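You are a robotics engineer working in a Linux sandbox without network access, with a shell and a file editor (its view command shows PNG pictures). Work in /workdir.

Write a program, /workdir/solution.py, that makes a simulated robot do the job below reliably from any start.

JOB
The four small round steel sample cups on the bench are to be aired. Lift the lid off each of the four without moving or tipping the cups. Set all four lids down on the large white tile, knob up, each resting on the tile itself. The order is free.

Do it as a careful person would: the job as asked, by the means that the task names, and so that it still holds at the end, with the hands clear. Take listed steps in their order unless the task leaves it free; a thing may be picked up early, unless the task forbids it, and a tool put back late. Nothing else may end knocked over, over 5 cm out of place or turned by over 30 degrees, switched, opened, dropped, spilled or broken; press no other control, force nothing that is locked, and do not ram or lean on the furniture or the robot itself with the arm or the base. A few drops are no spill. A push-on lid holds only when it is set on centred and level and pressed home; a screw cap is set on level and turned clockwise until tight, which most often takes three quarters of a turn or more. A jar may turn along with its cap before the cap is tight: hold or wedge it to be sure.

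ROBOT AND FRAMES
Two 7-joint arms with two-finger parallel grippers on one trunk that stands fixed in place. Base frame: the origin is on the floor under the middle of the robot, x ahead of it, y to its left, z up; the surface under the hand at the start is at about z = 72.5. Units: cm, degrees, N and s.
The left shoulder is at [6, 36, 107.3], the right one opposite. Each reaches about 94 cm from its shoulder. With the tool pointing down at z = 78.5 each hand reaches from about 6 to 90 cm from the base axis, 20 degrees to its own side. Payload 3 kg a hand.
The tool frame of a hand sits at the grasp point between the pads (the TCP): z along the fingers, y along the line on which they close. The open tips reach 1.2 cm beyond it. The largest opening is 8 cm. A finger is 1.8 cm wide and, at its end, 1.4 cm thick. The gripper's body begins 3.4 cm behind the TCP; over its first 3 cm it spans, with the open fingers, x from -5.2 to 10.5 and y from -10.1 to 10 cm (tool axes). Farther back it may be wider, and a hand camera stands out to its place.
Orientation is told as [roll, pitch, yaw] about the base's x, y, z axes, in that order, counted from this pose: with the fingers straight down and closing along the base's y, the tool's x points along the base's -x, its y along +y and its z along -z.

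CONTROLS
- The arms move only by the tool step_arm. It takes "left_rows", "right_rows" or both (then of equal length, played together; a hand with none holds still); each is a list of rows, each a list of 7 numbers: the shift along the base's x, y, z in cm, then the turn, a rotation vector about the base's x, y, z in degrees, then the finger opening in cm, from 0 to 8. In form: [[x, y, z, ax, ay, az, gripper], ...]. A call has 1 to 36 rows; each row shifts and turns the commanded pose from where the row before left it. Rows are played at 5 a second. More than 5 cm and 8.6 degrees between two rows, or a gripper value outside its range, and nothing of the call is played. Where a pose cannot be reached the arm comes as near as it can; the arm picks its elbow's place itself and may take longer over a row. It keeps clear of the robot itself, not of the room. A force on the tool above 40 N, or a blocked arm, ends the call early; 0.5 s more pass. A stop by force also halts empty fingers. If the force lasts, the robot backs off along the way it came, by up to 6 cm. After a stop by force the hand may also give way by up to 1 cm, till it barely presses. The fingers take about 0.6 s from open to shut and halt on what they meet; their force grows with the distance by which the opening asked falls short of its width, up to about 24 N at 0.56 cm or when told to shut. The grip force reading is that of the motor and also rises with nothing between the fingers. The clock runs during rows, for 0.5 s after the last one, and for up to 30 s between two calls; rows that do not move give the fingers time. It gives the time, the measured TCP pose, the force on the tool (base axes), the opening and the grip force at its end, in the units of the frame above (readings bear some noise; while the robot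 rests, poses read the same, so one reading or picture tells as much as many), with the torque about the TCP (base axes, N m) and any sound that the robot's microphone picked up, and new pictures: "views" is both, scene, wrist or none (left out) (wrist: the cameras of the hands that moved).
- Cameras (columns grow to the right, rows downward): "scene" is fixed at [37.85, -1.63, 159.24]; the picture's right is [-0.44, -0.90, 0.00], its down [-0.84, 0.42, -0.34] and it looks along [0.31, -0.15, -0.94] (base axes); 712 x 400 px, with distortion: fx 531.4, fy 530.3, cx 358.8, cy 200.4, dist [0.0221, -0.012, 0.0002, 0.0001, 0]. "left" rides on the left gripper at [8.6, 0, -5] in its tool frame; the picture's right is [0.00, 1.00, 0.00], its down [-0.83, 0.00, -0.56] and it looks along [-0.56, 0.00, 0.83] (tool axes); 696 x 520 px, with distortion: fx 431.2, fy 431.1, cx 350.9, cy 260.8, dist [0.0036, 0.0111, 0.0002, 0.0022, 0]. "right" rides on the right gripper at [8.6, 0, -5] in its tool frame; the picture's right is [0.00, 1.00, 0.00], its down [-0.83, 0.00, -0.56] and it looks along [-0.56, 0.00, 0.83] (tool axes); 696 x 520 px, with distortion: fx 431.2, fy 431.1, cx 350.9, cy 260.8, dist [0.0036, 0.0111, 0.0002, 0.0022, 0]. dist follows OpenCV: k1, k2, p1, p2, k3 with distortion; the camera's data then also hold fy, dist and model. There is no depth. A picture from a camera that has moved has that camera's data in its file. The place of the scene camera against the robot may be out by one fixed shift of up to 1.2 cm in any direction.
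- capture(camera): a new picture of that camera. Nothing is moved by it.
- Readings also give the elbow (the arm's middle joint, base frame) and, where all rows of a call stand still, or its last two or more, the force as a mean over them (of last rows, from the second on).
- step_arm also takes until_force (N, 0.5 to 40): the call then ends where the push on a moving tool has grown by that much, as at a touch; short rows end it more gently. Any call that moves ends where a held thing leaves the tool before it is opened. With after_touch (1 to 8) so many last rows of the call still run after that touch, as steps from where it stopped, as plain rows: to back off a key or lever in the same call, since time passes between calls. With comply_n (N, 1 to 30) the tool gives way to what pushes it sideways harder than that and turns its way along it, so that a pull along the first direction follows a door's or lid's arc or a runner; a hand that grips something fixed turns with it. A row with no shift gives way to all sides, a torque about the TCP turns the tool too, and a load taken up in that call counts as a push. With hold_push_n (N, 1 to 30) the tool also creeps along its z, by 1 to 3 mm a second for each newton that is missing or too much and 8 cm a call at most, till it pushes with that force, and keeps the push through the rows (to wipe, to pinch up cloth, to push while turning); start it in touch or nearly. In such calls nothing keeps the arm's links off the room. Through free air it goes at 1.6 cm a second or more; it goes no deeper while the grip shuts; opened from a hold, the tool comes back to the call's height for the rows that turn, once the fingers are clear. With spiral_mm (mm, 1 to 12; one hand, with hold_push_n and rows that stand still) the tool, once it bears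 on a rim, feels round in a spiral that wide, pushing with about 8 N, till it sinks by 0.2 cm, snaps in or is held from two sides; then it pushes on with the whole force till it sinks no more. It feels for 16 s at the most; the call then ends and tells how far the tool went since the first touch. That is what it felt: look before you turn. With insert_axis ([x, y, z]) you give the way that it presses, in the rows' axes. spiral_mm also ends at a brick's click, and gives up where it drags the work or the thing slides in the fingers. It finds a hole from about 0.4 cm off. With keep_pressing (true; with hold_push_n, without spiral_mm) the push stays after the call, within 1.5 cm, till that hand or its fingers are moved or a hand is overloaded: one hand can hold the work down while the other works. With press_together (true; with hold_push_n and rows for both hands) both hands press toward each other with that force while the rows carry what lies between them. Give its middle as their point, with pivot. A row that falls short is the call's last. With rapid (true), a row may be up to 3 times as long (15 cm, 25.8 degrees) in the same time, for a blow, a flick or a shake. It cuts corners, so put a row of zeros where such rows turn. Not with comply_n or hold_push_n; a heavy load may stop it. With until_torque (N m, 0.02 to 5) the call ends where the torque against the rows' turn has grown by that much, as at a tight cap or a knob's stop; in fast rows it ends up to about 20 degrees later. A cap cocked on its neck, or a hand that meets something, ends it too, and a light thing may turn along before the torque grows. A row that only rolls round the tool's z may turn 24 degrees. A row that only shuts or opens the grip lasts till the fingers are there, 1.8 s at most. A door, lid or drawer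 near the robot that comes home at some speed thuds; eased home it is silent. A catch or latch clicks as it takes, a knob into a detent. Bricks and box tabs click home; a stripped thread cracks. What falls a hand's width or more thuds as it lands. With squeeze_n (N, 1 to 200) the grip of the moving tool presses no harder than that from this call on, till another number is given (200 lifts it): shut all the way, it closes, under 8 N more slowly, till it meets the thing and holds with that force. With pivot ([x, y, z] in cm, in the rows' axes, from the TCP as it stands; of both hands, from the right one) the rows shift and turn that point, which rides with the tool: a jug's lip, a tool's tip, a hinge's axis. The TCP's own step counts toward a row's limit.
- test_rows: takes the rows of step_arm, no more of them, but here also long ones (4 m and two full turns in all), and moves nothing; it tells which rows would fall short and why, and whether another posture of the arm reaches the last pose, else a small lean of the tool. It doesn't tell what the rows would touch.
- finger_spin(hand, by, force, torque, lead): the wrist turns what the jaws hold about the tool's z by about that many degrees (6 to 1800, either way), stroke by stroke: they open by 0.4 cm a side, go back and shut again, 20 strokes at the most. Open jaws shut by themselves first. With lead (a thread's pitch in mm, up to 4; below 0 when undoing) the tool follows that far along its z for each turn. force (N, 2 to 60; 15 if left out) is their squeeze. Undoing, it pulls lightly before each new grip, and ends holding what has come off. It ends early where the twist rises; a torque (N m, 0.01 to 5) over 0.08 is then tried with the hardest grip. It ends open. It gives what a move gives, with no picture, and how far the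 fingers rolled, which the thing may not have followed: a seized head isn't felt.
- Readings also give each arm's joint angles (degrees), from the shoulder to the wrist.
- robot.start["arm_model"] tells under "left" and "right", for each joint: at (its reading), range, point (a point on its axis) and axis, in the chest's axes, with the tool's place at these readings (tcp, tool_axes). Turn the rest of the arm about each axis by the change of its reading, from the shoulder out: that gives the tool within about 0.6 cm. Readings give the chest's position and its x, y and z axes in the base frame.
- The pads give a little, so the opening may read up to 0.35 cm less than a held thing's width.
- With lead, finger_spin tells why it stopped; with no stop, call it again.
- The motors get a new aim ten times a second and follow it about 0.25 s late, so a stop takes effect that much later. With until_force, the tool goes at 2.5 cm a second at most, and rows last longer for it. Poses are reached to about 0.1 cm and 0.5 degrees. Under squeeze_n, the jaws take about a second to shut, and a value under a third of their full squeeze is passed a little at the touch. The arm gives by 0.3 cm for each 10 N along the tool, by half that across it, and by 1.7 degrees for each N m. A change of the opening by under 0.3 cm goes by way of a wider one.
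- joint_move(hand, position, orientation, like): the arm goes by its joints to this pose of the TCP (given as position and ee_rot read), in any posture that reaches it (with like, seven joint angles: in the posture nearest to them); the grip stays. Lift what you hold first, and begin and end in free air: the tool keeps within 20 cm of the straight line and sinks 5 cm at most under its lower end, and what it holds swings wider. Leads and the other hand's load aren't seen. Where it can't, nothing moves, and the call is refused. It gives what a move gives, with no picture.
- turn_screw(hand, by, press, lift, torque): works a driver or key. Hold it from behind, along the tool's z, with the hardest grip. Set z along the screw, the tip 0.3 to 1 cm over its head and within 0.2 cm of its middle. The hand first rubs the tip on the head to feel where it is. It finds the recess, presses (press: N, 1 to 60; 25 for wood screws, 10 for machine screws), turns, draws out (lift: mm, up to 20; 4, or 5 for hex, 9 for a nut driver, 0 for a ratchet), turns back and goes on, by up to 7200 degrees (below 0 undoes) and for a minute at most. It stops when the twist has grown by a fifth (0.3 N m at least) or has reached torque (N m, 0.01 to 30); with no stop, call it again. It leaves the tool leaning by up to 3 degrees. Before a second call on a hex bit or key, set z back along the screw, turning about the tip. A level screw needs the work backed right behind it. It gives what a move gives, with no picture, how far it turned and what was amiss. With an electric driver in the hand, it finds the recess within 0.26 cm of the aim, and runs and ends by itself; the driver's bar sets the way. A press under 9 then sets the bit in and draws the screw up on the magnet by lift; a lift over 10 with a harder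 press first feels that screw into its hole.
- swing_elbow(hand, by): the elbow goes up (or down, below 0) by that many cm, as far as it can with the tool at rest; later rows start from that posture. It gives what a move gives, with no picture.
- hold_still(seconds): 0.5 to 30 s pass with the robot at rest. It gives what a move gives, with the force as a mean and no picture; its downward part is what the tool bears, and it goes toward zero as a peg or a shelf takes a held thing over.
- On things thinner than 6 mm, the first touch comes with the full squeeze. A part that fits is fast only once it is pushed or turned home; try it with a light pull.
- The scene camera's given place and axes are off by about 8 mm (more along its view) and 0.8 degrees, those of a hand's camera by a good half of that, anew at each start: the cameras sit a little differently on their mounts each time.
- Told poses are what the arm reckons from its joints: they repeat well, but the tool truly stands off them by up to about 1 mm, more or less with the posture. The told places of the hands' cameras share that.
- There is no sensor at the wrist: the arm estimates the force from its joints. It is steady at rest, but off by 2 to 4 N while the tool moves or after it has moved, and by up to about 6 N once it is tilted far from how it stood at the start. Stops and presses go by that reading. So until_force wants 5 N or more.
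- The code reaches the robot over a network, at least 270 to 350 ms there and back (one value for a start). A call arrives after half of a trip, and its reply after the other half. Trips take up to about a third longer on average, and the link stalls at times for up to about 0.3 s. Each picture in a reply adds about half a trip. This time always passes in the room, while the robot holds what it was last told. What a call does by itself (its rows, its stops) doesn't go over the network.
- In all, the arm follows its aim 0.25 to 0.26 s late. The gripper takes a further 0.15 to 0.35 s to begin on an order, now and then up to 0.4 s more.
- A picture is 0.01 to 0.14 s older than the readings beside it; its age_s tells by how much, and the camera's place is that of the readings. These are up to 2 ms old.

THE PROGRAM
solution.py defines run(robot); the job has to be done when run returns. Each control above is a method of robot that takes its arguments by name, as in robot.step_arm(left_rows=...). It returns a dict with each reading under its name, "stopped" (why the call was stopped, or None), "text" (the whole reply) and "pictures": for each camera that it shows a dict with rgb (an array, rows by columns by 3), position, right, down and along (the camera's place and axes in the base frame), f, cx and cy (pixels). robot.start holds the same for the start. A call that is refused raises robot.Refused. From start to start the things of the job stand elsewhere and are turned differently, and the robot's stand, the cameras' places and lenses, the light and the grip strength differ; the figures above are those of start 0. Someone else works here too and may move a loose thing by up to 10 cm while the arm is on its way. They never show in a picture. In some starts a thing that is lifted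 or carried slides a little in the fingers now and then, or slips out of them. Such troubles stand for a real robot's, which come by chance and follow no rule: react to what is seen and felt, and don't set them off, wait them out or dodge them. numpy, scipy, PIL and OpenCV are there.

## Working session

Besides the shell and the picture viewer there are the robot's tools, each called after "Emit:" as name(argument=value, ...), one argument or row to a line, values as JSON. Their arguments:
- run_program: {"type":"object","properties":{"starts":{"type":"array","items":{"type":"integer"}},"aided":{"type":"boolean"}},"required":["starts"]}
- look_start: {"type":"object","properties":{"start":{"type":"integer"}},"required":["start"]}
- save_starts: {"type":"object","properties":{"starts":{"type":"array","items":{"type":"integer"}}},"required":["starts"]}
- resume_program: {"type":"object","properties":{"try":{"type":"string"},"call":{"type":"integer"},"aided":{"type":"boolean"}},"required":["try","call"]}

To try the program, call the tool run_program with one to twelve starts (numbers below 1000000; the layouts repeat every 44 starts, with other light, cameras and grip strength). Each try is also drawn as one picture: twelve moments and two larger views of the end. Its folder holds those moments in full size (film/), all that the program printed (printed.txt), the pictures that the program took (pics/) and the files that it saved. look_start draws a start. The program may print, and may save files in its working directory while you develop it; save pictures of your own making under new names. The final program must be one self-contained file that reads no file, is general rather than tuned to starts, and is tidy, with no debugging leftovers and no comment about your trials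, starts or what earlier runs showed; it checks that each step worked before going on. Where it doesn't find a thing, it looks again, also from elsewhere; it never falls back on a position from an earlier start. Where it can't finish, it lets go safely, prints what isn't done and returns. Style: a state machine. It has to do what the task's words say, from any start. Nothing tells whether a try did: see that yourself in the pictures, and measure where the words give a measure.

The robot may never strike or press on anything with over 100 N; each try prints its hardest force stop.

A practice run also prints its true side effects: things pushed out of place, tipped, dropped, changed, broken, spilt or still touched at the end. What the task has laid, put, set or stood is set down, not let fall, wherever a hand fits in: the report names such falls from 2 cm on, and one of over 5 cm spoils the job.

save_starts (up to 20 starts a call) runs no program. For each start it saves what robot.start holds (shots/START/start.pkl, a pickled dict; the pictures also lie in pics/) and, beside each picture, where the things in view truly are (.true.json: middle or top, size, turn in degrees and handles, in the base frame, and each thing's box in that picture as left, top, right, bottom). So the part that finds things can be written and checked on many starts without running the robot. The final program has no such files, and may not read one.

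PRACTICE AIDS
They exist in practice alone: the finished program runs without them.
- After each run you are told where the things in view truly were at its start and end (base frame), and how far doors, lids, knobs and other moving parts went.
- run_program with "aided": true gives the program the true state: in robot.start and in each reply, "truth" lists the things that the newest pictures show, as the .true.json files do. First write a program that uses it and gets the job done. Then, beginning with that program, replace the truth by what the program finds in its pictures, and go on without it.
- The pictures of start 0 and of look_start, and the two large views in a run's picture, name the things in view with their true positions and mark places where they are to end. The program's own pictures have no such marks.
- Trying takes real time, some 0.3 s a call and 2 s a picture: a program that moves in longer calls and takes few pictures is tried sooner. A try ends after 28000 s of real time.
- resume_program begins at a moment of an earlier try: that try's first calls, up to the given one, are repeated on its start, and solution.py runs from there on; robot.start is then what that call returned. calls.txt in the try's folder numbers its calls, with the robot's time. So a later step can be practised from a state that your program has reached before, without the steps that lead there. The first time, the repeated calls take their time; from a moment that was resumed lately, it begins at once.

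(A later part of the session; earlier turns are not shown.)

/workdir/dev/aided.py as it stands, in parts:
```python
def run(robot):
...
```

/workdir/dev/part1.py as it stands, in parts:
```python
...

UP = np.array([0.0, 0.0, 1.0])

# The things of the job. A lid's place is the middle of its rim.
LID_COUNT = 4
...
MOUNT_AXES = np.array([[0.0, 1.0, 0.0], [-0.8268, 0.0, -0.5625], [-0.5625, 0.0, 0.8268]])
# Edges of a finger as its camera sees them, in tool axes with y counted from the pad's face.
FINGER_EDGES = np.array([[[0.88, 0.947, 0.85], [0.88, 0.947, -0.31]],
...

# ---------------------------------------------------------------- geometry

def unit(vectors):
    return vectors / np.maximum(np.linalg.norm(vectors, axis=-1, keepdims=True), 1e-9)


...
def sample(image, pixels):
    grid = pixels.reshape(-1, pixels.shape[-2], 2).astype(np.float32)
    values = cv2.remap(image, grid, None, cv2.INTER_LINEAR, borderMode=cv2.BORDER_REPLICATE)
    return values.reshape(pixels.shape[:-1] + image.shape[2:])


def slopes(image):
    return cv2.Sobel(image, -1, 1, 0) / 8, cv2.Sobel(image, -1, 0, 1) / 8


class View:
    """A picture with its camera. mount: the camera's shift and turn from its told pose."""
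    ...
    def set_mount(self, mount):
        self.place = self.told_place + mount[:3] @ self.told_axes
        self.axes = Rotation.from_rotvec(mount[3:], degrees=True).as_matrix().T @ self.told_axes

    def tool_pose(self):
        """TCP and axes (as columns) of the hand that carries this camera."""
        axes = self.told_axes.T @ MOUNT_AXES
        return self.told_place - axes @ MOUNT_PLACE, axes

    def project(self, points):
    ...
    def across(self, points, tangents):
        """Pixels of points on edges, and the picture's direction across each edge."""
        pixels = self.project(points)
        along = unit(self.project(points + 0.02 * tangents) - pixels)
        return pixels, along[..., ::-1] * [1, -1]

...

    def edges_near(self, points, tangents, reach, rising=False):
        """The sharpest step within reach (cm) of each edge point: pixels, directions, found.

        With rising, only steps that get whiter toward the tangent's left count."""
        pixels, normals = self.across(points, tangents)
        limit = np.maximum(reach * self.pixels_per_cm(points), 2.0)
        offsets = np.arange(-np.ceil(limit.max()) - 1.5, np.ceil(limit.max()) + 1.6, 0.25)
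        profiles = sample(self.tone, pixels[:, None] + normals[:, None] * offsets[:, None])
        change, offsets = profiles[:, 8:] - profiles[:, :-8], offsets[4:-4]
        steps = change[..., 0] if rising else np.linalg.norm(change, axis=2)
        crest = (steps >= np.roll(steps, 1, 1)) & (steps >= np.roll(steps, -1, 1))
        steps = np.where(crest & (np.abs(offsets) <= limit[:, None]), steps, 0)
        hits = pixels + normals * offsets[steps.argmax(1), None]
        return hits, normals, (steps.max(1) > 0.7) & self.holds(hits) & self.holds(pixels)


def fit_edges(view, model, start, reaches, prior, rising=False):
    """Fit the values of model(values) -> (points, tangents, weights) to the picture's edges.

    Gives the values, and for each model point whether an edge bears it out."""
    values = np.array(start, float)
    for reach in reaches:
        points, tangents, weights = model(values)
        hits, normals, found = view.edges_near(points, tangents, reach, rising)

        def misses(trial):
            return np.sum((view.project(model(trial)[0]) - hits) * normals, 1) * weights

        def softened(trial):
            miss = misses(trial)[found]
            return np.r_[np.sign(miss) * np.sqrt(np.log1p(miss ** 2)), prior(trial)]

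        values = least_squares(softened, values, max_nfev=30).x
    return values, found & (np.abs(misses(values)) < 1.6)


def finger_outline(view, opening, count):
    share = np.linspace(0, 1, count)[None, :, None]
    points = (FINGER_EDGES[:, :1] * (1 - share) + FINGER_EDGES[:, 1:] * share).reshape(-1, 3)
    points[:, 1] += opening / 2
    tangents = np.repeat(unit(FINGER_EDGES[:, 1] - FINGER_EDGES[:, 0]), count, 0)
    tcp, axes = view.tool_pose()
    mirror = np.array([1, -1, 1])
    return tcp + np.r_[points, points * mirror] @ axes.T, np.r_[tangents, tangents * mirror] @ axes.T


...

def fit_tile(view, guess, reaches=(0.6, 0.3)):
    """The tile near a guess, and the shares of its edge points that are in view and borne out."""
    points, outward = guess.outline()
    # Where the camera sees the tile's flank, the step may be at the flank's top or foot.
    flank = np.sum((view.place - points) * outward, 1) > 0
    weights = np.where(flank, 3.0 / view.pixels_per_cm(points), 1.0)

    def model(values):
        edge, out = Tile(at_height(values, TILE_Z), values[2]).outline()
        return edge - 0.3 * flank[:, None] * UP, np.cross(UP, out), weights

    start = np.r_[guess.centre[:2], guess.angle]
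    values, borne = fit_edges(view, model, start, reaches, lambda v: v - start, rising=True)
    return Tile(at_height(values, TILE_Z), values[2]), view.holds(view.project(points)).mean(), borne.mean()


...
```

View /workdir/dev/m1.png

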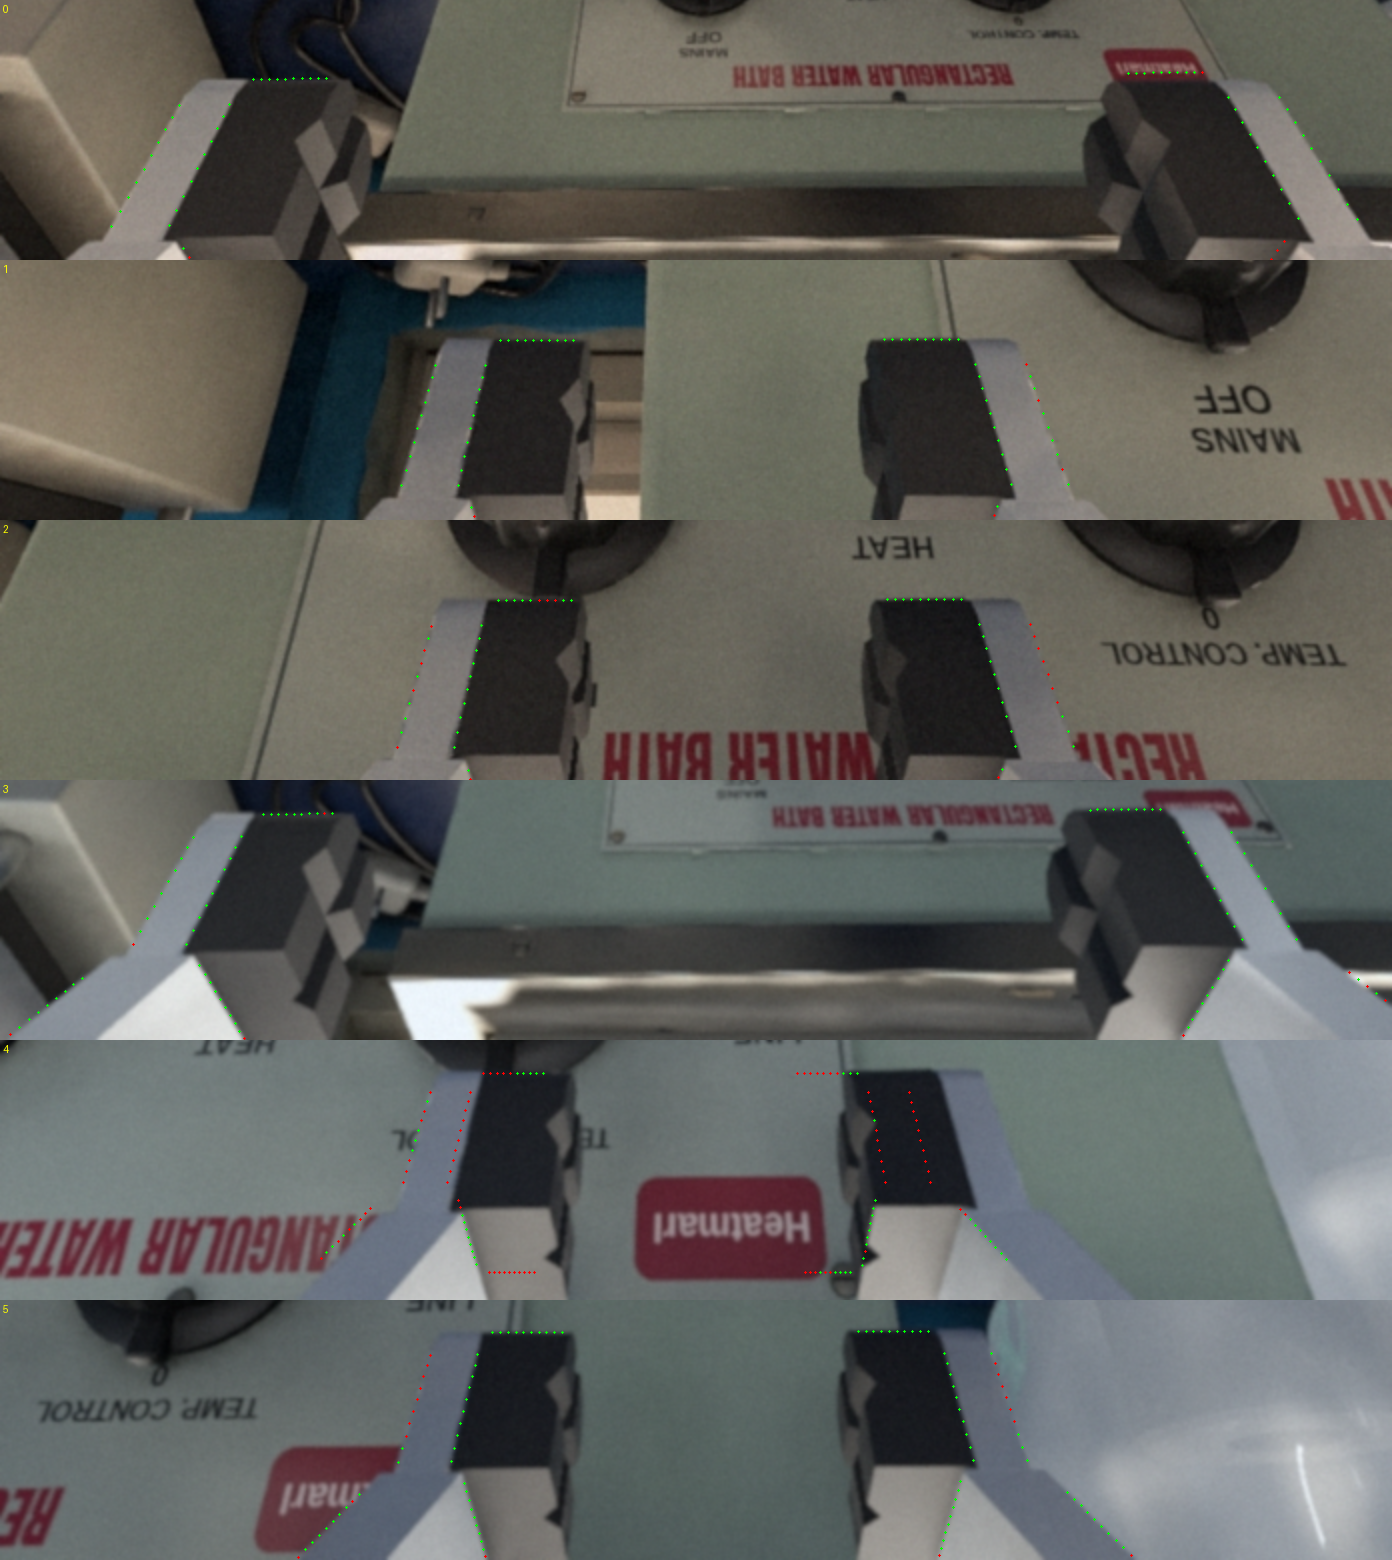

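```bash
cd /workdir; python - <<'E'
s=open('dev/part1.py').read()
a=s.index("# Edges of a finger");b=s.index("# ---------------------------------------------------------------- geometry")
s=s[:a]+'''# Three sides of a pad's dark flank, in tool axes with y counted from the pad's face.
PAD_EDGES = np.array([[[0.85, 0.10, 1.149], [0.85, 0.85, 1.149]],
                      [[0.88, 0.947, 0.85], [0.88, 0.947, -0.31]],
                      [[0.88, 0.80, -0.40], [0.88, 0.10, -0.40]]])


'''+s[b:]
a=s.index("def finger_outline");b=s.index("def fit_tile")
s=s[:a]+'''def pad_outline(view, opening, count):
    share = np.linspace(0, 1, count)[None, :, None]
    points = (PAD_EDGES[:, :1] * (1 - share) + PAD_EDGES[:, 1:] * share).reshape(-1, 3)
    points[:, 1] += opening / 2
    tangents = np.repeat(unit(PAD_EDGES[:, 1] - PAD_EDGES[:, 0]), count, 0)
    tcp, axes = view.tool_pose()
    mirror = np.array([1, -1, 1])
    return tcp + np.r_[points, points * mirror] @ axes.T, np.r_[tangents, -tangents * mirror] @ axes.T


class MountFinder:
    """Works out how a hand camera truly sits, from where its pictures show the two pads."""

    PICTURES = 7

    def __init__(self):
        sideways, depth = np.arange(-1.4, 1.41, 0.05), np.arange(-1.8, 1.81, 0.1)
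        z, y, x = np.meshgrid(depth, sideways, sideways, indexing="ij")
        self.shifts = np.stack([x, y, z], -1).reshape(len(depth), -1, 3)
        self.scores = np.zeros(self.shifts.shape[:2])
        self.shots = []
        self.mount = np.zeros(6)
        self.sure = False

    def add(self, picture, opening):
        if self.sure and len(self.shots) >= self.PICTURES:
            return
        view = View(picture)
        self.shots.append((view, opening))
        points, tangents = pad_outline(view, opening, 4)
        normals = view.across(points, tangents)[1]
        gradient = np.dstack(slopes(cv2.GaussianBlur(view.tone[..., BLUE], (0, 0), 1.5)))
        for scores, shifts in zip(self.scores, self.shifts):
            seen = sample(gradient, view.project(points - (shifts @ view.told_axes)[:, None]))
            scores += np.tanh(np.sum(seen * normals, 2) / 0.3).mean(1)
        start = np.r_[self.shifts.reshape(-1, 3)[self.scores.argmax()], 0, 0, 0]
        fits = [self.refine(start, *shot) for shot in self.shots]
        good = [mount for mount, borne in fits if borne.mean() > 0.5]
        self.sure = len(good) >= 2
        if good:
            self.mount = np.median(good, axis=0)

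    @staticmethod
    def refine(start, view, opening):
        points, tangents = pad_outline(view, opening, 12)

        def model(mount):
            view.set_mount(mount)
            return points, tangents, 1.0

        return fit_edges(view, model, start, (0.1, 0.06), lambda m: m[3:] * [20, 10, 2], BLUE)


'''+s[b:]
s=s.replace("rising=False","channel=None").replace("reach, rising)","reach, channel)").replace("rising=True","RED")
s=s.replace("change[..., 0] if rising else np.linalg.norm(change, axis=2)","np.linalg.norm(change, axis=2) if channel is None else change[..., channel]")
s=s.replace("With rising, only steps that get whiter toward the tangent's left count.","With a colour channel, only steps where it brightens toward the tangent's left count.")
s=s.replace("UP = np.array([0.0, 0.0, 1.0])\n","UP = np.array([0.0, 0.0, 1.0])\nRED, BLUE = 0, 2\n")
open('dev/part1.py','w').write(s)
E
cat > dev/t1.py <<'E'
import sys,pickle,glob,time; sys.path.insert(0,'/workdir/dev')
import part1; from part1 import *
np.set_printoptions(precision=2,suppress=True,linewidth=170)
MM={}
for d in sorted(glob.glob('/workdir/runs/00[56]*')):
    L=pickle.load(open(d+'/log.pkl','rb'));S=pickle.load(open(f"/workdir/shots/{d.split('start')[1]}/start.pkl",'rb'))
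    for h in('left','right'):
        P=[(l['pic'],8 if l['tag']=='over' else 3) for l in L if l['cam']==h and l['tag'] in('over','look','near')][:4]
        if not P: continue
        P=[(S['pictures'][h],8)]+P;t=time.time();F=MountFinder();run=[]
        for p in P:F.add(*p);run.append(F.mount[:3])
        t=(time.time()-t)/len(P)
        R=[F.refine(F.mount,*s) for s in F.shots];M=np.array([r[0] for r in R])
        MM[d,h]=F.mount
        print(d[-7:],h[0],F.mount,'dev',abs(M-F.mount).max(0)[[0,1,2,5]],abs(np.array(run)-F.mount[:3]).max().round(2),np.array([r[1].mean() for r in R]),round(t,2))
pickle.dump(MM,open('/workdir/dev/mounts.pkl','wb'))
A=[]
for s in range(44):
    S=pickle.load(open(f"/workdir/shots/{s}/start.pkl",'rb'))
    for h in('left','right'):
        F=MountFinder();F.add(S['pictures'][h],8);A.append(np.r_[F.mount,F.refine(F.mount,*F.shots[0])[1].mean()])
A=np.array(A);print(A.mean(0),A.std(0),A.min(0),A.max(0),np.sort(A[:,6])[:10])
E
python dev/t1.py
```

```text
_start0 r [-0.05 -0.17  0.09  0.01  0.01  0.4 ] dev [0.01 0.04 0.08 0.07] 0.04 [0.6  0.82 0.88 0.81 0.85] 0.73
_start1 r [ 0.1  -0.15  0.58  0.01 -0.   -0.14] dev [0.01 0.01 0.01 0.09] 0.01 [1.   0.74 0.9  0.81 0.88] 0.46
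start11 l [-0.49 -0.06 -0.91  0.01 -0.01 -0.09] dev [0.02 0.01 0.03 0.1 ] 0.02 [0.9  0.85 0.9  0.93 0.83] 0.5
start11 r [-0.26 -0.47  0.66  0.   -0.    0.11] dev [0.01 0.04 0.08 0.15] 0.04 [0.78 0.68 1.   0.65 0.94] 0.52
start15 l [-0.33 -0.44  0.9   0.    0.   -0.23] dev [0.01 0.01 0.02 0.25] 0.0 [0.81 0.83 1.   0.51 1.  ] 0.51
start15 r [ 0.2  -0.33 -0.29  0.01  0.01  0.21] dev [0.01 0.01 0.01 0.11] 0.01 [0.96 0.86 0.92 0.82] 0.48
start17 l [ 0.05 -0.23 -0.62  0.01  0.01 -0.25] dev [0.01 0.02 0.04 0.17] 0.0 [1.   0.82 0.86 0.53 0.94] 0.53
start17 r [-0.26  0.25  0.47  0.01 -0.01 -0.29] dev [0.01 0.02 0.03 0.06] 0.02 [0.99 0.83 0.83 0.85] 0.54
start22 r [-0.36  0.24  0.45  0.01  0.01  0.07] dev [0.01 0.01 0.02 0.08] 0.01 [0.97 0.82 0.83 0.97 0.88] 0.44
start28 r [-0.08  0.02  0.81  0.01  0.    0.25] dev [0.02 0.03 0.05 0.08] 0.05 [0.99 0.99 1.   0.82 0.9 ] 0.54
_start3 l [ 0.02 -0.04 -0.08  0.02  0.01  0.24] dev [0.02 0.03 0.08 0.08] 0.03 [0.97 0.94 0.92 0.85 0.92] 0.52
_start3 r [-0.02 -0.46 -0.06  0.01 -0.   -0.06] dev [0.01 0.01 0.03 0.06] 0.0 [0.83 0.89 1.   0.72 0.86] 0.57
start34 l [-0.07  0.06  0.1   0.01 -0.   -0.17] dev [0.01 0.02 0.07 0.15] 0.03 [0.94 0.83 0.83 0.82 0.82] 0.69
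start40 l [-0.13  0.1   0.88  0.01  0.02  0.17] dev [0.02 0.01 0.02 0.1 ] 0.02 [0.81 0.89 0.89 0.53 0.86] 0.55
start40 r [ 0.69 -0.1   0.27  0.01  0.01  0.06] dev [0.02 0.02 0.03 0.18] 0.02 [0.76 0.99 0.86 0.85] 0.48
start42 l [-0.03  0.16 -0.07  0.02 -0.   -0.17] dev [0.02 0.03 0.1  0.18] 0.03 [0.94 0.82 0.75 0.67 0.86] 0.68
start42 r [-0.13 -0.12 -0.35  0.    0.   -0.12] dev [0.   0.03 0.08 0.07] 0.03 [0.81 0.83 0.89 0.79 0.9 ] 0.54
_start5 l [ 0.23 -0.37  0.07  0.01  0.02  0.3 ] dev [0.02 0.01 0.04 0.16] 0.02 [0.86 1.   0.88 0.54 1.  ] 0.52
_start5 r [-0.19 -0.09  0.22  0.01  0.01  0.35] dev [0.   0.01 0.04 0.07] 0.02 [0.99 1.   0.92 0.79 0.86] 0.56
_start7 r [-0.11 -0.09  0.16  0.01  0.01  0.42] dev [0.02 0.02 0.06 0.06] 0.06 [0.96 1.   0.88 0.81 0.89] 0.51
[-0.   -0.08  0.06  0.01  0.    0.01  0.91] [0.28 0.25 0.51 0.01 0.02 0.3  0.1 ] [-0.79 -0.6  -1.   -0.01 -0.04 -0.82  0.61] [0.71 0.51 1.11 0.02 0.05 0.82 1.  ] [0.61 0.62 0.64 0.67 0.69 0.74 0.74 0.76 0.76 0.76]
```

```bash
cd /workdir && ls -la . dev runs && cat dev/part1.py
```

```text
.:
total 36
drwxr-xr-x  7 agent agent 4096 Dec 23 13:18 .
drwxr-xr-x 22 root  root  4096 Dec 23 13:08 ..
drwxr-xr-x  2 agent agent 4096 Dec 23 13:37 dev
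drwxr-xr-x  2 agent agent 4096 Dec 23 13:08 pics
drwxr-xr-x 16 agent agent 4096 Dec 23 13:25 runs
drwxr-xr-x 46 agent agent 4096 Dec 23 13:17 shots
-rw-r--r--  1 agent agent 4413 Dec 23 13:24 solution.py
drwxr-xr-x  3 agent agent 4096 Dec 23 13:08 start0

dev:
total 5172
drwxr-xr-x 2 agent agent    4096 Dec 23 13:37 .
drwxr-xr-x 7 agent agent    4096 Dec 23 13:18 ..
-rw-r--r-- 1 agent agent    2902 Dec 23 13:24 aided.py
-rw-r--r-- 1 agent agent    4285 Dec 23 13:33 ba.py
-rw-r--r-- 1 agent agent    1452 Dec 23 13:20 cam.py
-rw-r--r-- 1 agent agent    1216 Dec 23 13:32 fing.py
-rw-r--r-- 1 agent agent    1511 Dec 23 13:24 lib.py
-rw-r--r-- 1 agent agent 1755498 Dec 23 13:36 m1.png
-rw-r--r-- 1 agent agent 3460581 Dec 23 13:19 m2.png
-rw-r--r-- 1 agent agent     746 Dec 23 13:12 mont.py
-rw-r--r-- 1 agent agent    2146 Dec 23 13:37 mounts.pkl
-rw-r--r-- 1 agent agent   14271 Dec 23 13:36 part1.py
-rw-r--r-- 1 agent agent     310 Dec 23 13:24 showlog.py
-rw-r--r-- 1 agent agent     923 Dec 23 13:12 summ.py
-rw-r--r-- 1 agent agent    1305 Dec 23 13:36 t1.py
-rw-r--r-- 1 agent agent     815 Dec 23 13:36 t2.py
-rw-r--r-- 1 agent agent    2000 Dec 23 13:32 vis0.py

runs:
total 64
drwxr-xr-x 16 agent agent 4096 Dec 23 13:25 .
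drwxr-xr-x  7 agent agent 4096 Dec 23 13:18 ..
drwxr-xr-x  4 agent agent 4096 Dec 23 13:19 004_start2
drwxr-xr-x  4 agent agent 4096 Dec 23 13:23 005_start0
drwxr-xr-x  4 agent agent 4096 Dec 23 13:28 006_start1
drwxr-xr-x  4 agent agent 4096 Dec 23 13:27 006_start11
drwxr-xr-x  4 agent agent 4096 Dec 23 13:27 006_start15
drwxr-xr-x  4 agent agent 4096 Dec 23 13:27 006_start17
drwxr-xr-x  4 agent agent 4096 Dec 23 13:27 006_start22
drwxr-xr-x  4 agent agent 4096 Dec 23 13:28 006_start28
drwxr-xr-x  4 agent agent 4096 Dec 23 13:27 006_start3
drwxr-xr-x  4 agent agent 4096 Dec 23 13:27 006_start34
drwxr-xr-x  4 agent agent 4096 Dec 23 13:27 006_start40
drwxr-xr-x  4 agent agent 4096 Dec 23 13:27 006_start42
drwxr-xr-x  4 agent agent 4096 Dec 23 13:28 006_start5
drwxr-xr-x  4 agent agent 4096 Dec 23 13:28 006_start7
"""Air the four sample cups: lift each lid by its knob and set it on the white tile.

The program is a state machine (class Job). Lengths are in cm, angles in degrees,
places in the base frame unless a name says otherwise.
"""
from dataclasses import dataclass
from itertools import combinations

import cv2
import numpy as np
from scipy.optimize import least_squares
from scipy.spatial.transform import Rotation

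UP = np.array([0.0, 0.0, 1.0])
RED, BLUE = 0, 2

# The things of the job. A lid's place is the middle of its rim.
LID_COUNT = 4
BENCH_Z = 72.5
TILE_HALF = np.array([12.5, 6.5])
TILE_Z = BENCH_Z + 0.6
LID_RADIUS = 3.24
RIM_OVER_FOOT = 0.27
KNOB_OVER_RIM = 1.88
RIM_ON_CUP = BENCH_Z + 4.07
RIM_ON_TILE = TILE_Z + RIM_OVER_FOOT
RIM_ON_BENCH = BENCH_Z + RIM_OVER_FOOT

# A hand camera's nominal mount in the tool frame: place, and rows right, down, along.
MOUNT_PLACE = np.array([8.63, 0.0, -5.02])
MOUNT_AXES = np.array([[0.0, 1.0, 0.0], [-0.8268, 0.0, -0.5625], [-0.5625, 0.0, 0.8268]])
# Three sides of a pad's dark flank, in tool axes with y counted from the pad's face.
PAD_EDGES = np.array([[[0.85, 0.10, 1.149], [0.85, 0.85, 1.149]],
                      [[0.88, 0.947, 0.85], [0.88, 0.947, -0.31]],
                      [[0.88, 0.80, -0.40], [0.88, 0.10, -0.40]]])


# ---------------------------------------------------------------- geometry

def unit(vectors):
    return vectors / np.maximum(np.linalg.norm(vectors, axis=-1, keepdims=True), 1e-9)


def bearing(angle):
    """The level unit vector(s) at this angle from the base's x."""
    angle = np.radians(angle)
    return np.stack([np.cos(angle), np.sin(angle), np.zeros_like(angle)], -1)


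def angle_of(vector):
    return float(np.degrees(np.arctan2(vector[1], vector[0])))


def at_height(point, z):
    return np.array([point[0], point[1], z], float)


def apart(a, b):
    """Distance(s) as seen from above."""
    return np.linalg.norm(np.asarray(a)[..., :2] - np.asarray(b)[..., :2], axis=-1)


@dataclass
class Tile:
    centre: np.ndarray
    angle: float

    @property
    def axes(self):
        return bearing(np.array([self.angle, self.angle + 90.0]))

    def to_base(self, spots):
        return self.centre + np.asarray(spots) @ self.axes

    def to_spot(self, points):
        return (np.asarray(points) - self.centre) @ self.axes.T

    def inset(self, point):
        """How far a point lies within the nearest edge; below zero if outside."""
        return float(np.min(TILE_HALF - np.abs(self.to_spot(point))))

    def outline(self):
        """Points along the top's edges, and the outward direction at each."""
        spots, outward = [], []
        for axis, sign in ((0, -1), (0, 1), (1, -1), (1, 1)):
            out, along = sign * np.eye(2)[axis], np.eye(2)[1 - axis]
            reach = TILE_HALF[1 - axis] - 0.5
            for s in np.arange(-reach, reach + 0.01, 0.4):
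                spots.append(out * TILE_HALF + s * along)
                outward.append(out)
        return self.to_base(spots), np.array(outward) @ self.axes


# ---------------------------------------------------------------- seeing

def sample(image, pixels):
    grid = pixels.reshape(-1, pixels.shape[-2], 2).astype(np.float32)
    values = cv2.remap(image, grid, None, cv2.INTER_LINEAR, borderMode=cv2.BORDER_REPLICATE)
    return values.reshape(pixels.shape[:-1] + image.shape[2:])


def slopes(image):
    return cv2.Sobel(image, -1, 1, 0) / 8, cv2.Sobel(image, -1, 0, 1) / 8


class View:
    """A picture with its camera. mount: the camera's shift and turn from its told pose."""

    def __init__(self, picture, mount=None):
        self.rgb = cv2.GaussianBlur(np.asarray(picture["rgb"], np.float32), (0, 0), 0.8)
        self.tone = np.sqrt(self.rgb + 20)
        self.told_place = np.array(picture["position"], float)
        self.told_axes = Rotation.from_matrix(
            [picture["right"], picture["down"], picture["along"]]).as_matrix()
        self.focal = np.array([picture["f"], picture.get("fy", picture["f"])])
        self.middle = np.array([picture["cx"], picture["cy"]])
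        self.distortion = np.array(picture.get("dist", np.zeros(5)), float)
        self.set_mount(np.zeros(6) if mount is None else mount)

    def set_mount(self, mount):
        self.place = self.told_place + mount[:3] @ self.told_axes
        self.axes = Rotation.from_rotvec(mount[3:], degrees=True).as_matrix().T @ self.told_axes

    def tool_pose(self):
        """TCP and axes (as columns) of the hand that carries this camera."""
        axes = self.told_axes.T @ MOUNT_AXES
        return self.told_place - axes @ MOUNT_PLACE, axes

    def project(self, points):
        local = (np.asarray(points, float) - self.place) @ self.axes.T
        x, y = (np.clip(local[..., i] / np.maximum(local[..., 2], 1e-3), -1.5, 1.5) for i in (0, 1))
        k1, k2, p1, p2, k3 = self.distortion
        r = x * x + y * y
        gain = 1 + r * (k1 + r * (k2 + r * k3))
        bent = np.stack([x * gain + 2 * p1 * x * y + p2 * (r + 2 * x * x),
                         y * gain + 2 * p2 * x * y + p1 * (r + 2 * y * y)], -1)
        return bent * self.focal + self.middle

    def holds(self, pixels):
        return np.all((pixels > 3) & (pixels < np.array(self.rgb.shape[1::-1]) - 4), axis=-1)

    def pixels_per_cm(self, points):
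        return self.focal[0] / np.maximum((points - self.place) @ self.axes[2], 5.0)

    def across(self, points, tangents):
        """Pixels of points on edges, and the picture's direction across each edge."""
        pixels = self.project(points)
        along = unit(self.project(points + 0.02 * tangents) - pixels)
        return pixels, along[..., ::-1] * [1, -1]

    def from_above(self, centre, half, cell):
        """The level square round centre: its points, their tone, and which are in the picture."""
        steps = np.arange(-half, half, cell)
        x, y = np.meshgrid(steps, steps)
        points = centre + np.dstack([x, y, np.zeros_like(x)])
        pixels = self.project(points)
        return points, sample(self.tone, pixels), self.holds(pixels)

    def edges_near(self, points, tangents, reach, channel=None):
        """The sharpest step within reach (cm) of each edge point: pixels, directions, found.

        With a colour channel, only steps where it brightens toward the tangent's left count."""
        pixels, normals = self.across(points, tangents)
        limit = np.maximum(reach * self.pixels_per_cm(points), 2.0)
        offsets = np.arange(-np.ceil(limit.max()) - 1.5, np.ceil(limit.max()) + 1.6, 0.25)
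        profiles = sample(self.tone, pixels[:, None] + normals[:, None] * offsets[:, None])
        change, offsets = profiles[:, 8:] - profiles[:, :-8], offsets[4:-4]
        steps = np.linalg.norm(change, axis=2) if channel is None else change[..., channel]
        crest = (steps >= np.roll(steps, 1, 1)) & (steps >= np.roll(steps, -1, 1))
        steps = np.where(crest & (np.abs(offsets) <= limit[:, None]), steps, 0)
        hits = pixels + normals * offsets[steps.argmax(1), None]
        return hits, normals, (steps.max(1) > 0.7) & self.holds(hits) & self.holds(pixels)


def fit_edges(view, model, start, reaches, prior, channel=None):
    """Fit the values of model(values) -> (points, tangents, weights) to the picture's edges.

    Gives the values, and for each model point whether an edge bears it out."""
    values = np.array(start, float)
    for reach in reaches:
        points, tangents, weights = model(values)
        hits, normals, found = view.edges_near(points, tangents, reach, channel)

        def misses(trial):
            return np.sum((view.project(model(trial)[0]) - hits) * normals, 1) * weights

        def softened(trial):
            miss = misses(trial)[found]
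            return np.r_[np.sign(miss) * np.sqrt(np.log1p(miss ** 2)), prior(trial)]

        values = least_squares(softened, values, max_nfev=30).x
    return values, found & (np.abs(misses(values)) < 1.6)


def pad_outline(view, opening, count):
    share = np.linspace(0, 1, count)[None, :, None]
    points = (PAD_EDGES[:, :1] * (1 - share) + PAD_EDGES[:, 1:] * share).reshape(-1, 3)
    points[:, 1] += opening / 2
    tangents = np.repeat(unit(PAD_EDGES[:, 1] - PAD_EDGES[:, 0]), count, 0)
    tcp, axes = view.tool_pose()
    mirror = np.array([1, -1, 1])
    return tcp + np.r_[points, points * mirror] @ axes.T, np.r_[tangents, -tangents * mirror] @ axes.T


class MountFinder:
    """Works out how a hand camera truly sits, from where its pictures show the two pads."""

    PICTURES = 7

    def __init__(self):
        sideways, depth = np.arange(-1.4, 1.41, 0.05), np.arange(-1.8, 1.81, 0.1)
        z, y, x = np.meshgrid(depth, sideways, sideways, indexing="ij")
        self.shifts = np.stack([x, y, z], -1).reshape(len(depth), -1, 3)
        self.scores = np.zeros(self.shifts.shape[:2])
        self.shots = []
        self.mount = np.zeros(6)
        self.sure = False

    def add(self, picture, opening):
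        if self.sure and len(self.shots) >= self.PICTURES:
            return
        view = View(picture)
        self.shots.append((view, opening))
        points, tangents = pad_outline(view, opening, 4)
        normals = view.across(points, tangents)[1]
        gradient = np.dstack(slopes(cv2.GaussianBlur(view.tone[..., BLUE], (0, 0), 1.5)))
        for scores, shifts in zip(self.scores, self.shifts):
            seen = sample(gradient, view.project(points - (shifts @ view.told_axes)[:, None]))
            scores += np.tanh(np.sum(seen * normals, 2) / 0.3).mean(1)
        start = np.r_[self.shifts.reshape(-1, 3)[self.scores.argmax()], 0, 0, 0]
        fits = [self.refine(start, *shot) for shot in self.shots]
        good = [mount for mount, borne in fits if borne.mean() > 0.5]
        self.sure = len(good) >= 2
        if good:
            self.mount = np.median(good, axis=0)

    @staticmethod
    def refine(start, view, opening):
        points, tangents = pad_outline(view, opening, 12)

        def model(mount):
            view.set_mount(mount)
            return points, tangents, 1.0

        return fit_edges(view, model, start, (0.1, 0.06), lambda m: m[3:] * [20, 10, 2], BLUE)


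def fit_tile(view, guess, reaches=(0.6, 0.3)):
    """The tile near a guess, and the shares of its edge points that are in view and borne out."""
    points, outward = guess.outline()
    # Where the camera sees the tile's flank, the step may be at the flank's top or foot.
    flank = np.sum((view.place - points) * outward, 1) > 0
    weights = np.where(flank, 3.0 / view.pixels_per_cm(points), 1.0)

    def model(values):
        edge, out = Tile(at_height(values, TILE_Z), values[2]).outline()
        return edge - 0.3 * flank[:, None] * UP, np.cross(UP, out), weights

    start = np.r_[guess.centre[:2], guess.angle]
    values, borne = fit_edges(view, model, start, reaches, lambda v: v - start, RED)
    return Tile(at_height(values, TILE_Z), values[2]), view.holds(view.project(points)).mean(), borne.mean()


def find_tile(view, around, half):
    """Search for a white oblong of the tile's size on a darker ground."""
    cell = 0.4
    points, tone, seen = view.from_above(at_height(around, TILE_Z), half, cell)
    gx, gy = slopes(cv2.GaussianBlur(tone.min(2), (0, 0), 0.8))
    gain = (seen / np.maximum(np.hypot(gx, gy), 0.7)).astype(np.float32)
    size = int(np.linalg.norm(TILE_HALF) / cell) + 1
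    best = []
    for angle in np.arange(0.0, 180.0, 3.0):
        edge, outward = Tile(np.zeros(3), angle).outline()
        columns, rows = np.round(edge[:, :2] / cell).astype(int).T + size
        kernel = np.zeros((2 * size + 1, 2 * size + 1, 2), np.float32)
        np.add.at(kernel, (rows, columns), -outward[:, :2] / len(edge))
        scores = sum(cv2.filter2D(g * gain, -1, kernel[..., i].copy(), borderType=cv2.BORDER_CONSTANT)
                     for i, g in enumerate((gx, gy)))
        best.append((scores.max(), Tile(points.reshape(-1, 3)[scores.argmax()], angle)))
    score, tile = max(best, key=lambda entry: entry[0])
    return score, fit_tile(view, tile)


def rim_candidates(view, centre, half, cell):
    """Level circles of a lid's size at centre's height, as (score, middle); a full one scores 1."""
    points, tone, seen = view.from_above(centre, half, cell)
    gx, gy = slopes(cv2.GaussianBlur(tone, (0, 0), 0.6))
    strength = np.sum(gx * gx + gy * gy, 2)
    gain = (seen / (strength + 0.3 ** 2)).astype(np.float32)
    size = int(LID_RADIUS / cell) + 3
    x, y = np.meshgrid(*[np.arange(-size, size + 1)] * 2)
    ring = np.exp(-0.5 * ((np.hypot(x, y) - LID_RADIUS / cell) / 0.6) ** 2)
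    ring, twice = ring / ring.sum(), 2 * np.arctan2(y, x)
    scores = sum(cv2.filter2D(field * gain, -1, ring * wave, borderType=cv2.BORDER_CONSTANT)
                 for field, wave in ((np.sum(gx * gx - gy * gy, 2), np.cos(twice)),
                                     (np.sum(2 * gx * gy, 2), np.sin(twice))))
    peaks = (scores >= cv2.dilate(scores, np.ones((size, size), np.uint8))) & (scores > 0.2)
    return list(zip(scores[peaks], points[peaks]))


def knob_glint(view, rim):
    """Fine contrast where a lid's knob would show; the inside of an open cup has little."""
    knob = rim + KNOB_OVER_RIM * UP
    x, y = np.meshgrid(*[np.arange(-1.5, 1.51, 0.06)] * 2)
    pixels = view.project(knob) + np.dstack([x, y]) * view.pixels_per_cm(knob)
    patch = np.log(sample(view.rgb, pixels).mean(2) + 20)
    detail = cv2.GaussianBlur(patch, (0, 0), 1.0) - cv2.GaussianBlur(patch, (0, 0), 3.0)
    return float(np.abs(detail[np.hypot(x, y) < 0.55]).mean())


def fit_rim(view, guess, height_slack):
    """A level lid's rim near a guess, and the share of the rim's near half that is borne out."""
    turn = np.arange(-180.0, 180.0, 4.0)
    outward = bearing(angle_of(view.place - guess) + turn)
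    slant = np.degrees(np.arctan2(apart(view.place, guess), view.place[2] - guess[2]))
    shown = np.abs(turn) <= (180 if slant < 45 else 110)
    outward, turn = outward[shown], turn[shown]
    rim, borne = fit_edges(view, lambda c: (c + LID_RADIUS * outward, np.cross(UP, outward), 1.0), guess,
                           (0.18, 0.1), lambda c: (c - guess) / [1.0, 1.0, height_slack])
    return rim, borne[np.abs(turn) <= 90].mean()
```

```bash
cd /workdir && cat dev/lib.py dev/aided.py dev/summ.py dev/mont.py dev/showlog.py dev/t1.py
```

```text
import numpy as np, pickle
from scipy.spatial.transform import Rotation as Rot
R0=np.diag([-1.,1,-1])
def ori(roll,pitch,yaw): return Rot.from_euler('xyz',[roll,pitch,yaw],degrees=True)
class B:
    def __init__(s,robot):
        s.r=robot; s.last=dict(robot.start); s.grip={h:min(8,robot.start[h+'_gripper_width']) for h in('left','right')}; s.log=[]; s.cmd={}
    def upd(s,res):
        s.last.update(res); return res
    def pose(s,h): return np.array(s.last[h+'_position']),ori(*s.last[h+'_ee_rot'])
    def go(s,h,p,o=None,g=None,step=4,**kw):
        p0,r0=s.cmd.get(h) or s.pose(h); r=r0 if o is None else ori(*o)
        if g is not None: s.grip[h]=g
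        d=np.array(p)-p0; w=(r*r0.inv()).as_rotvec(degrees=True)
        n=int(max(1,np.ceil(np.linalg.norm(d)/step),np.ceil(np.linalg.norm(w)/7)))
        rows=[[*map(float,d/n),*map(float,w/n),s.grip[h]]]*n
        res=s.upd(s.r.step_arm(**{h+'_rows':rows},**kw))
        s.cmd[h]=None if res['stopped'] else (np.array(p,float),r)
        print('go',h,np.round(p,2),'err',np.round(np.array(res[h+'_position'])-p,2),'->',res[h+'_position'],res[h+'_ee_rot'],res[h+'_contact_force'],res[h+'_gripper_width'],res[h+'_gripper_force'],res['stopped'])
        return res
    def snap(s,c,tag=''):
        res=s.r.capture(camera=c); s.upd(res)
        s.log.append(dict(tag=tag,cam=c,pic=res['pictures'][c],read={k:v for k,v in s.last.items() if k not in('pictures','arm_model')}))
        return res
    def save(s): pickle.dump(s.log,open('log.pkl','wb'))
def run(robot):
    b=B(robot)
    prev={}
    def things(k): return [t for t in b.last['truth'] if k in t['name']]
    def watch(tag):
        cur=sorted((t['name'][:12],tuple(t['centre']),t['yaw'],t['tilt']) for t in b.last['truth'] if 'cup' in t['name'] or 'tile' in t['name'])
        new=[c for c in cur if c not in prev]
        for c in new: prev[c]=1
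        if new: print('   TRUTH',tag,b.last['time_s'],new)
    def go(*a,**k):
        r=b.go(*a,**k); watch(''); 
        for key in r:
            if 'sound' in key or 'heard' in key: print('   SOUND',key,r[key])
        if r['stopped']: print(r['text'])
        return r
    def grip(h,g,**k):
        b.grip[h]=g; r=b.upd(robot.step_arm(**{h+'_rows':[[0]*6+[g]]},**k)); print('grip',r[h+'_position'],r[h+'_gripper_width'],r[h+'_gripper_force'],r[h+'_contact_force']); watch('grip')
    watch('start')
    park={'left':[30,52,104],'right':[30,-52,104]}
    for h in park:
        p,_=b.pose(h); go(h,[p[0],p[1],104]); go(h,park[h])
    b.snap('scene','scene0')
    L=np.array(sorted([t['centre'] for t in things('cup lid')],key=lambda c:c[1]))
    d=L[-1]-L[0]; head=np.degrees(np.arctan2(-d[0],d[1])); f=np.array([np.cos(np.radians(head)),np.sin(np.radians(head)),0]); up=np.array([0,0,1.])
    O=[0,-20,head]
    cur=None
    def dist(h,p): return np.hypot(p[0]-6,p[1]-(36 if h=='left' else -36))
    def slot(i):
        t=things('tile')[0]; a=np.radians(t['yaw']); u=np.array([np.cos(a),np.sin(a),0]); u*=np.sign(u@d); v=np.cross(u,up)
        return np.array(t['centre'])+u*(-8.4+5.6*i)+v*2.5*(-1)**i
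    def over(h):
        c=(L.mean(0)+np.array(things('tile')[0]['centre']))/2-f*8; c[2]=103
        go(h,c,[0,0,head],8); b.snap(h,'over')
    for i in range(4):
        h='right' if dist('right',L[i])<79 and dist('right',L[0])<79 else 'left'
        if h!=cur:
            if cur: p,_=b.pose(cur); go(cur,[p[0],p[1],104],[0,0,head]); go(cur,park[cur],[0,0,0])
            cur=h; over(h)
        def lid():
            c=np.array(min([t['centre'] for t in things('cup lid') if t['centre'][2]>76],key=lambda c:np.linalg.norm(c-L[i]))); c[2]=78.45; return c
        k=lid(); go(h,k-f*4+up*9,O,3); b.snap(h,'look')
        k=lid(); go(h,k-f*0.5+up*3.5,O,3,until_force=10); b.snap(h,'near')
        k=lid(); tz=f*np.sin(np.radians(20))-up*np.cos(np.radians(20))
        g=k-tz*0.8
        go(h,g+up*.8,O,until_force=6,step=1);go(h,g,O,until_force=6,step=1)
        grip(h,0); z0=b.pose(h)[0][2]
        go(h,g+up*1.3,O,step=.5)
        go(h,g+up*1.3-f*7.5,O,step=2)
        s=slot(i)-tz*0.8; s[2]=z0+1.3
        go(h,s,O,step=2); b.snap(h,'above')
        s=slot(i)-tz*0.8; s[2]=z0-2
        go(h,s,O,step=1); s[2]=z0-3.2
        go(h,s,O,step=.5,until_force=6)
        grip(h,3); go(h,s+up*3,O,step=1); go(h,s+up*9-f*4,O); b.snap(h,'placed')
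    over(cur); go(cur,park[cur],[0,0,0]); b.snap('scene','scene1'); watch('end')
    b.save()
import json,pickle,sys,glob
def truth(s):
    out=[]
    for c in('scene','left','right'):
        for t in json.load(open(f'/workdir/shots/{s}/pics/000_{c}.true.json'))['things']:
            if not any(o['name']==t['name'] and o['centre']==t['centre'] for o in out): out.append(t)
    return out
if __name__=='__main__':
  for s in map(int,sys.argv[1:]):
    d=pickle.load(open(f'shots/{s}/start.pkl','rb'))
    print('==',s,d['left_position'],d['right_position'],d['left_ee_rot'],d['chest position'],d['pictures']['scene']['position'])
    T=truth(s)
    for t in sorted(T,key=lambda t:t['name']):
        if 'lid' in t['name'] or 'tile' in t['name'] or 'bath' in t['name']:print('  ',t['name'],t['centre'],t.get('size'),t.get('yaw'),t.get('foot_top_z'),t.get('axis',''))
    print('   others',[(t['name'],t['centre']) for t in T if not any(k in t['name'] for k in('lid','tile','bath','sample cup','ring','hole cap'))])
import sys
from PIL import Image, ImageDraw
def mont(files,out,cols=2,scale=1.0,labels=None):
    ims=[Image.open(f).convert('RGB') if isinstance(f,str) else Image.fromarray(f) for f in files]
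    w=int(max(i.width for i in ims)*scale);h=int(max(i.height for i in ims)*scale)
    rows=(len(ims)+cols-1)//cols
    M=Image.new('RGB',(w*cols,h*rows))
    for k,i in enumerate(ims):
        i=i.resize((int(i.width*scale),int(i.height*scale)),Image.LANCZOS)
        ImageDraw.Draw(i).text((3,3),str(labels[k]) if labels else (files[k] if isinstance(files[k],str) else str(k)),fill=(255,255,0))
        M.paste(i,((k%cols)*w,(k//cols)*h))
    M.save(out)
if __name__=='__main__':
    mont(sys.argv[4:],sys.argv[1],int(sys.argv[2]),float(sys.argv[3]))
import sys,pickle; sys.path.insert(0,'/workdir/dev')
from mont import mont
L=pickle.load(open(sys.argv[1]+'/log.pkl','rb'))
idx=[int(a) for a in sys.argv[4:]] or range(len(L))
mont([L[i]['pic']['rgb'] for i in idx],'/workdir/dev/m1.png',int(sys.argv[2]),float(sys.argv[3]),[f"{i} {L[i]['tag']}" for i in idx])
import sys,pickle,glob,time; sys.path.insert(0,'/workdir/dev')
import part1; from part1 import *
np.set_printoptions(precision=2,suppress=True,linewidth=170)
MM={}
for d in sorted(glob.glob('/workdir/runs/00[56]*')):
    L=pickle.load(open(d+'/log.pkl','rb'));S=pickle.load(open(f"/workdir/shots/{d.split('start')[1]}/start.pkl",'rb'))
    for h in('left','right'):
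        P=[(l['pic'],8 if l['tag']=='over' else 3) for l in L if l['cam']==h and l['tag'] in('over','look','near')][:4]
        if not P: continue
        P=[(S['pictures'][h],8)]+P;t=time.time();F=MountFinder();run=[]
        for p in P:F.add(*p);run.append(F.mount[:3])
        t=(time.time()-t)/len(P)
        R=[F.refine(F.mount,*s) for s in F.shots];M=np.array([r[0] for r in R])
        MM[d,h]=F.mount
        print(d[-7:],h[0],F.mount,'dev',abs(M-F.mount).max(0)[[0,1,2,5]],abs(np.array(run)-F.mount[:3]).max().round(2),np.array([r[1].mean() for r in R]),round(t,2))
pickle.dump(MM,open('/workdir/dev/mounts.pkl','wb'))
A=[]
for s in range(44):
    S=pickle.load(open(f"/workdir/shots/{s}/start.pkl",'rb'))
    for h in('left','right'):
        F=MountFinder();F.add(S['pictures'][h],8);A.append(np.r_[F.mount,F.refine(F.mount,*F.shots[0])[1].mean()])
A=np.array(A);print(A.mean(0),A.std(0),A.min(0),A.max(0),np.sort(A[:,6])[:10])
```

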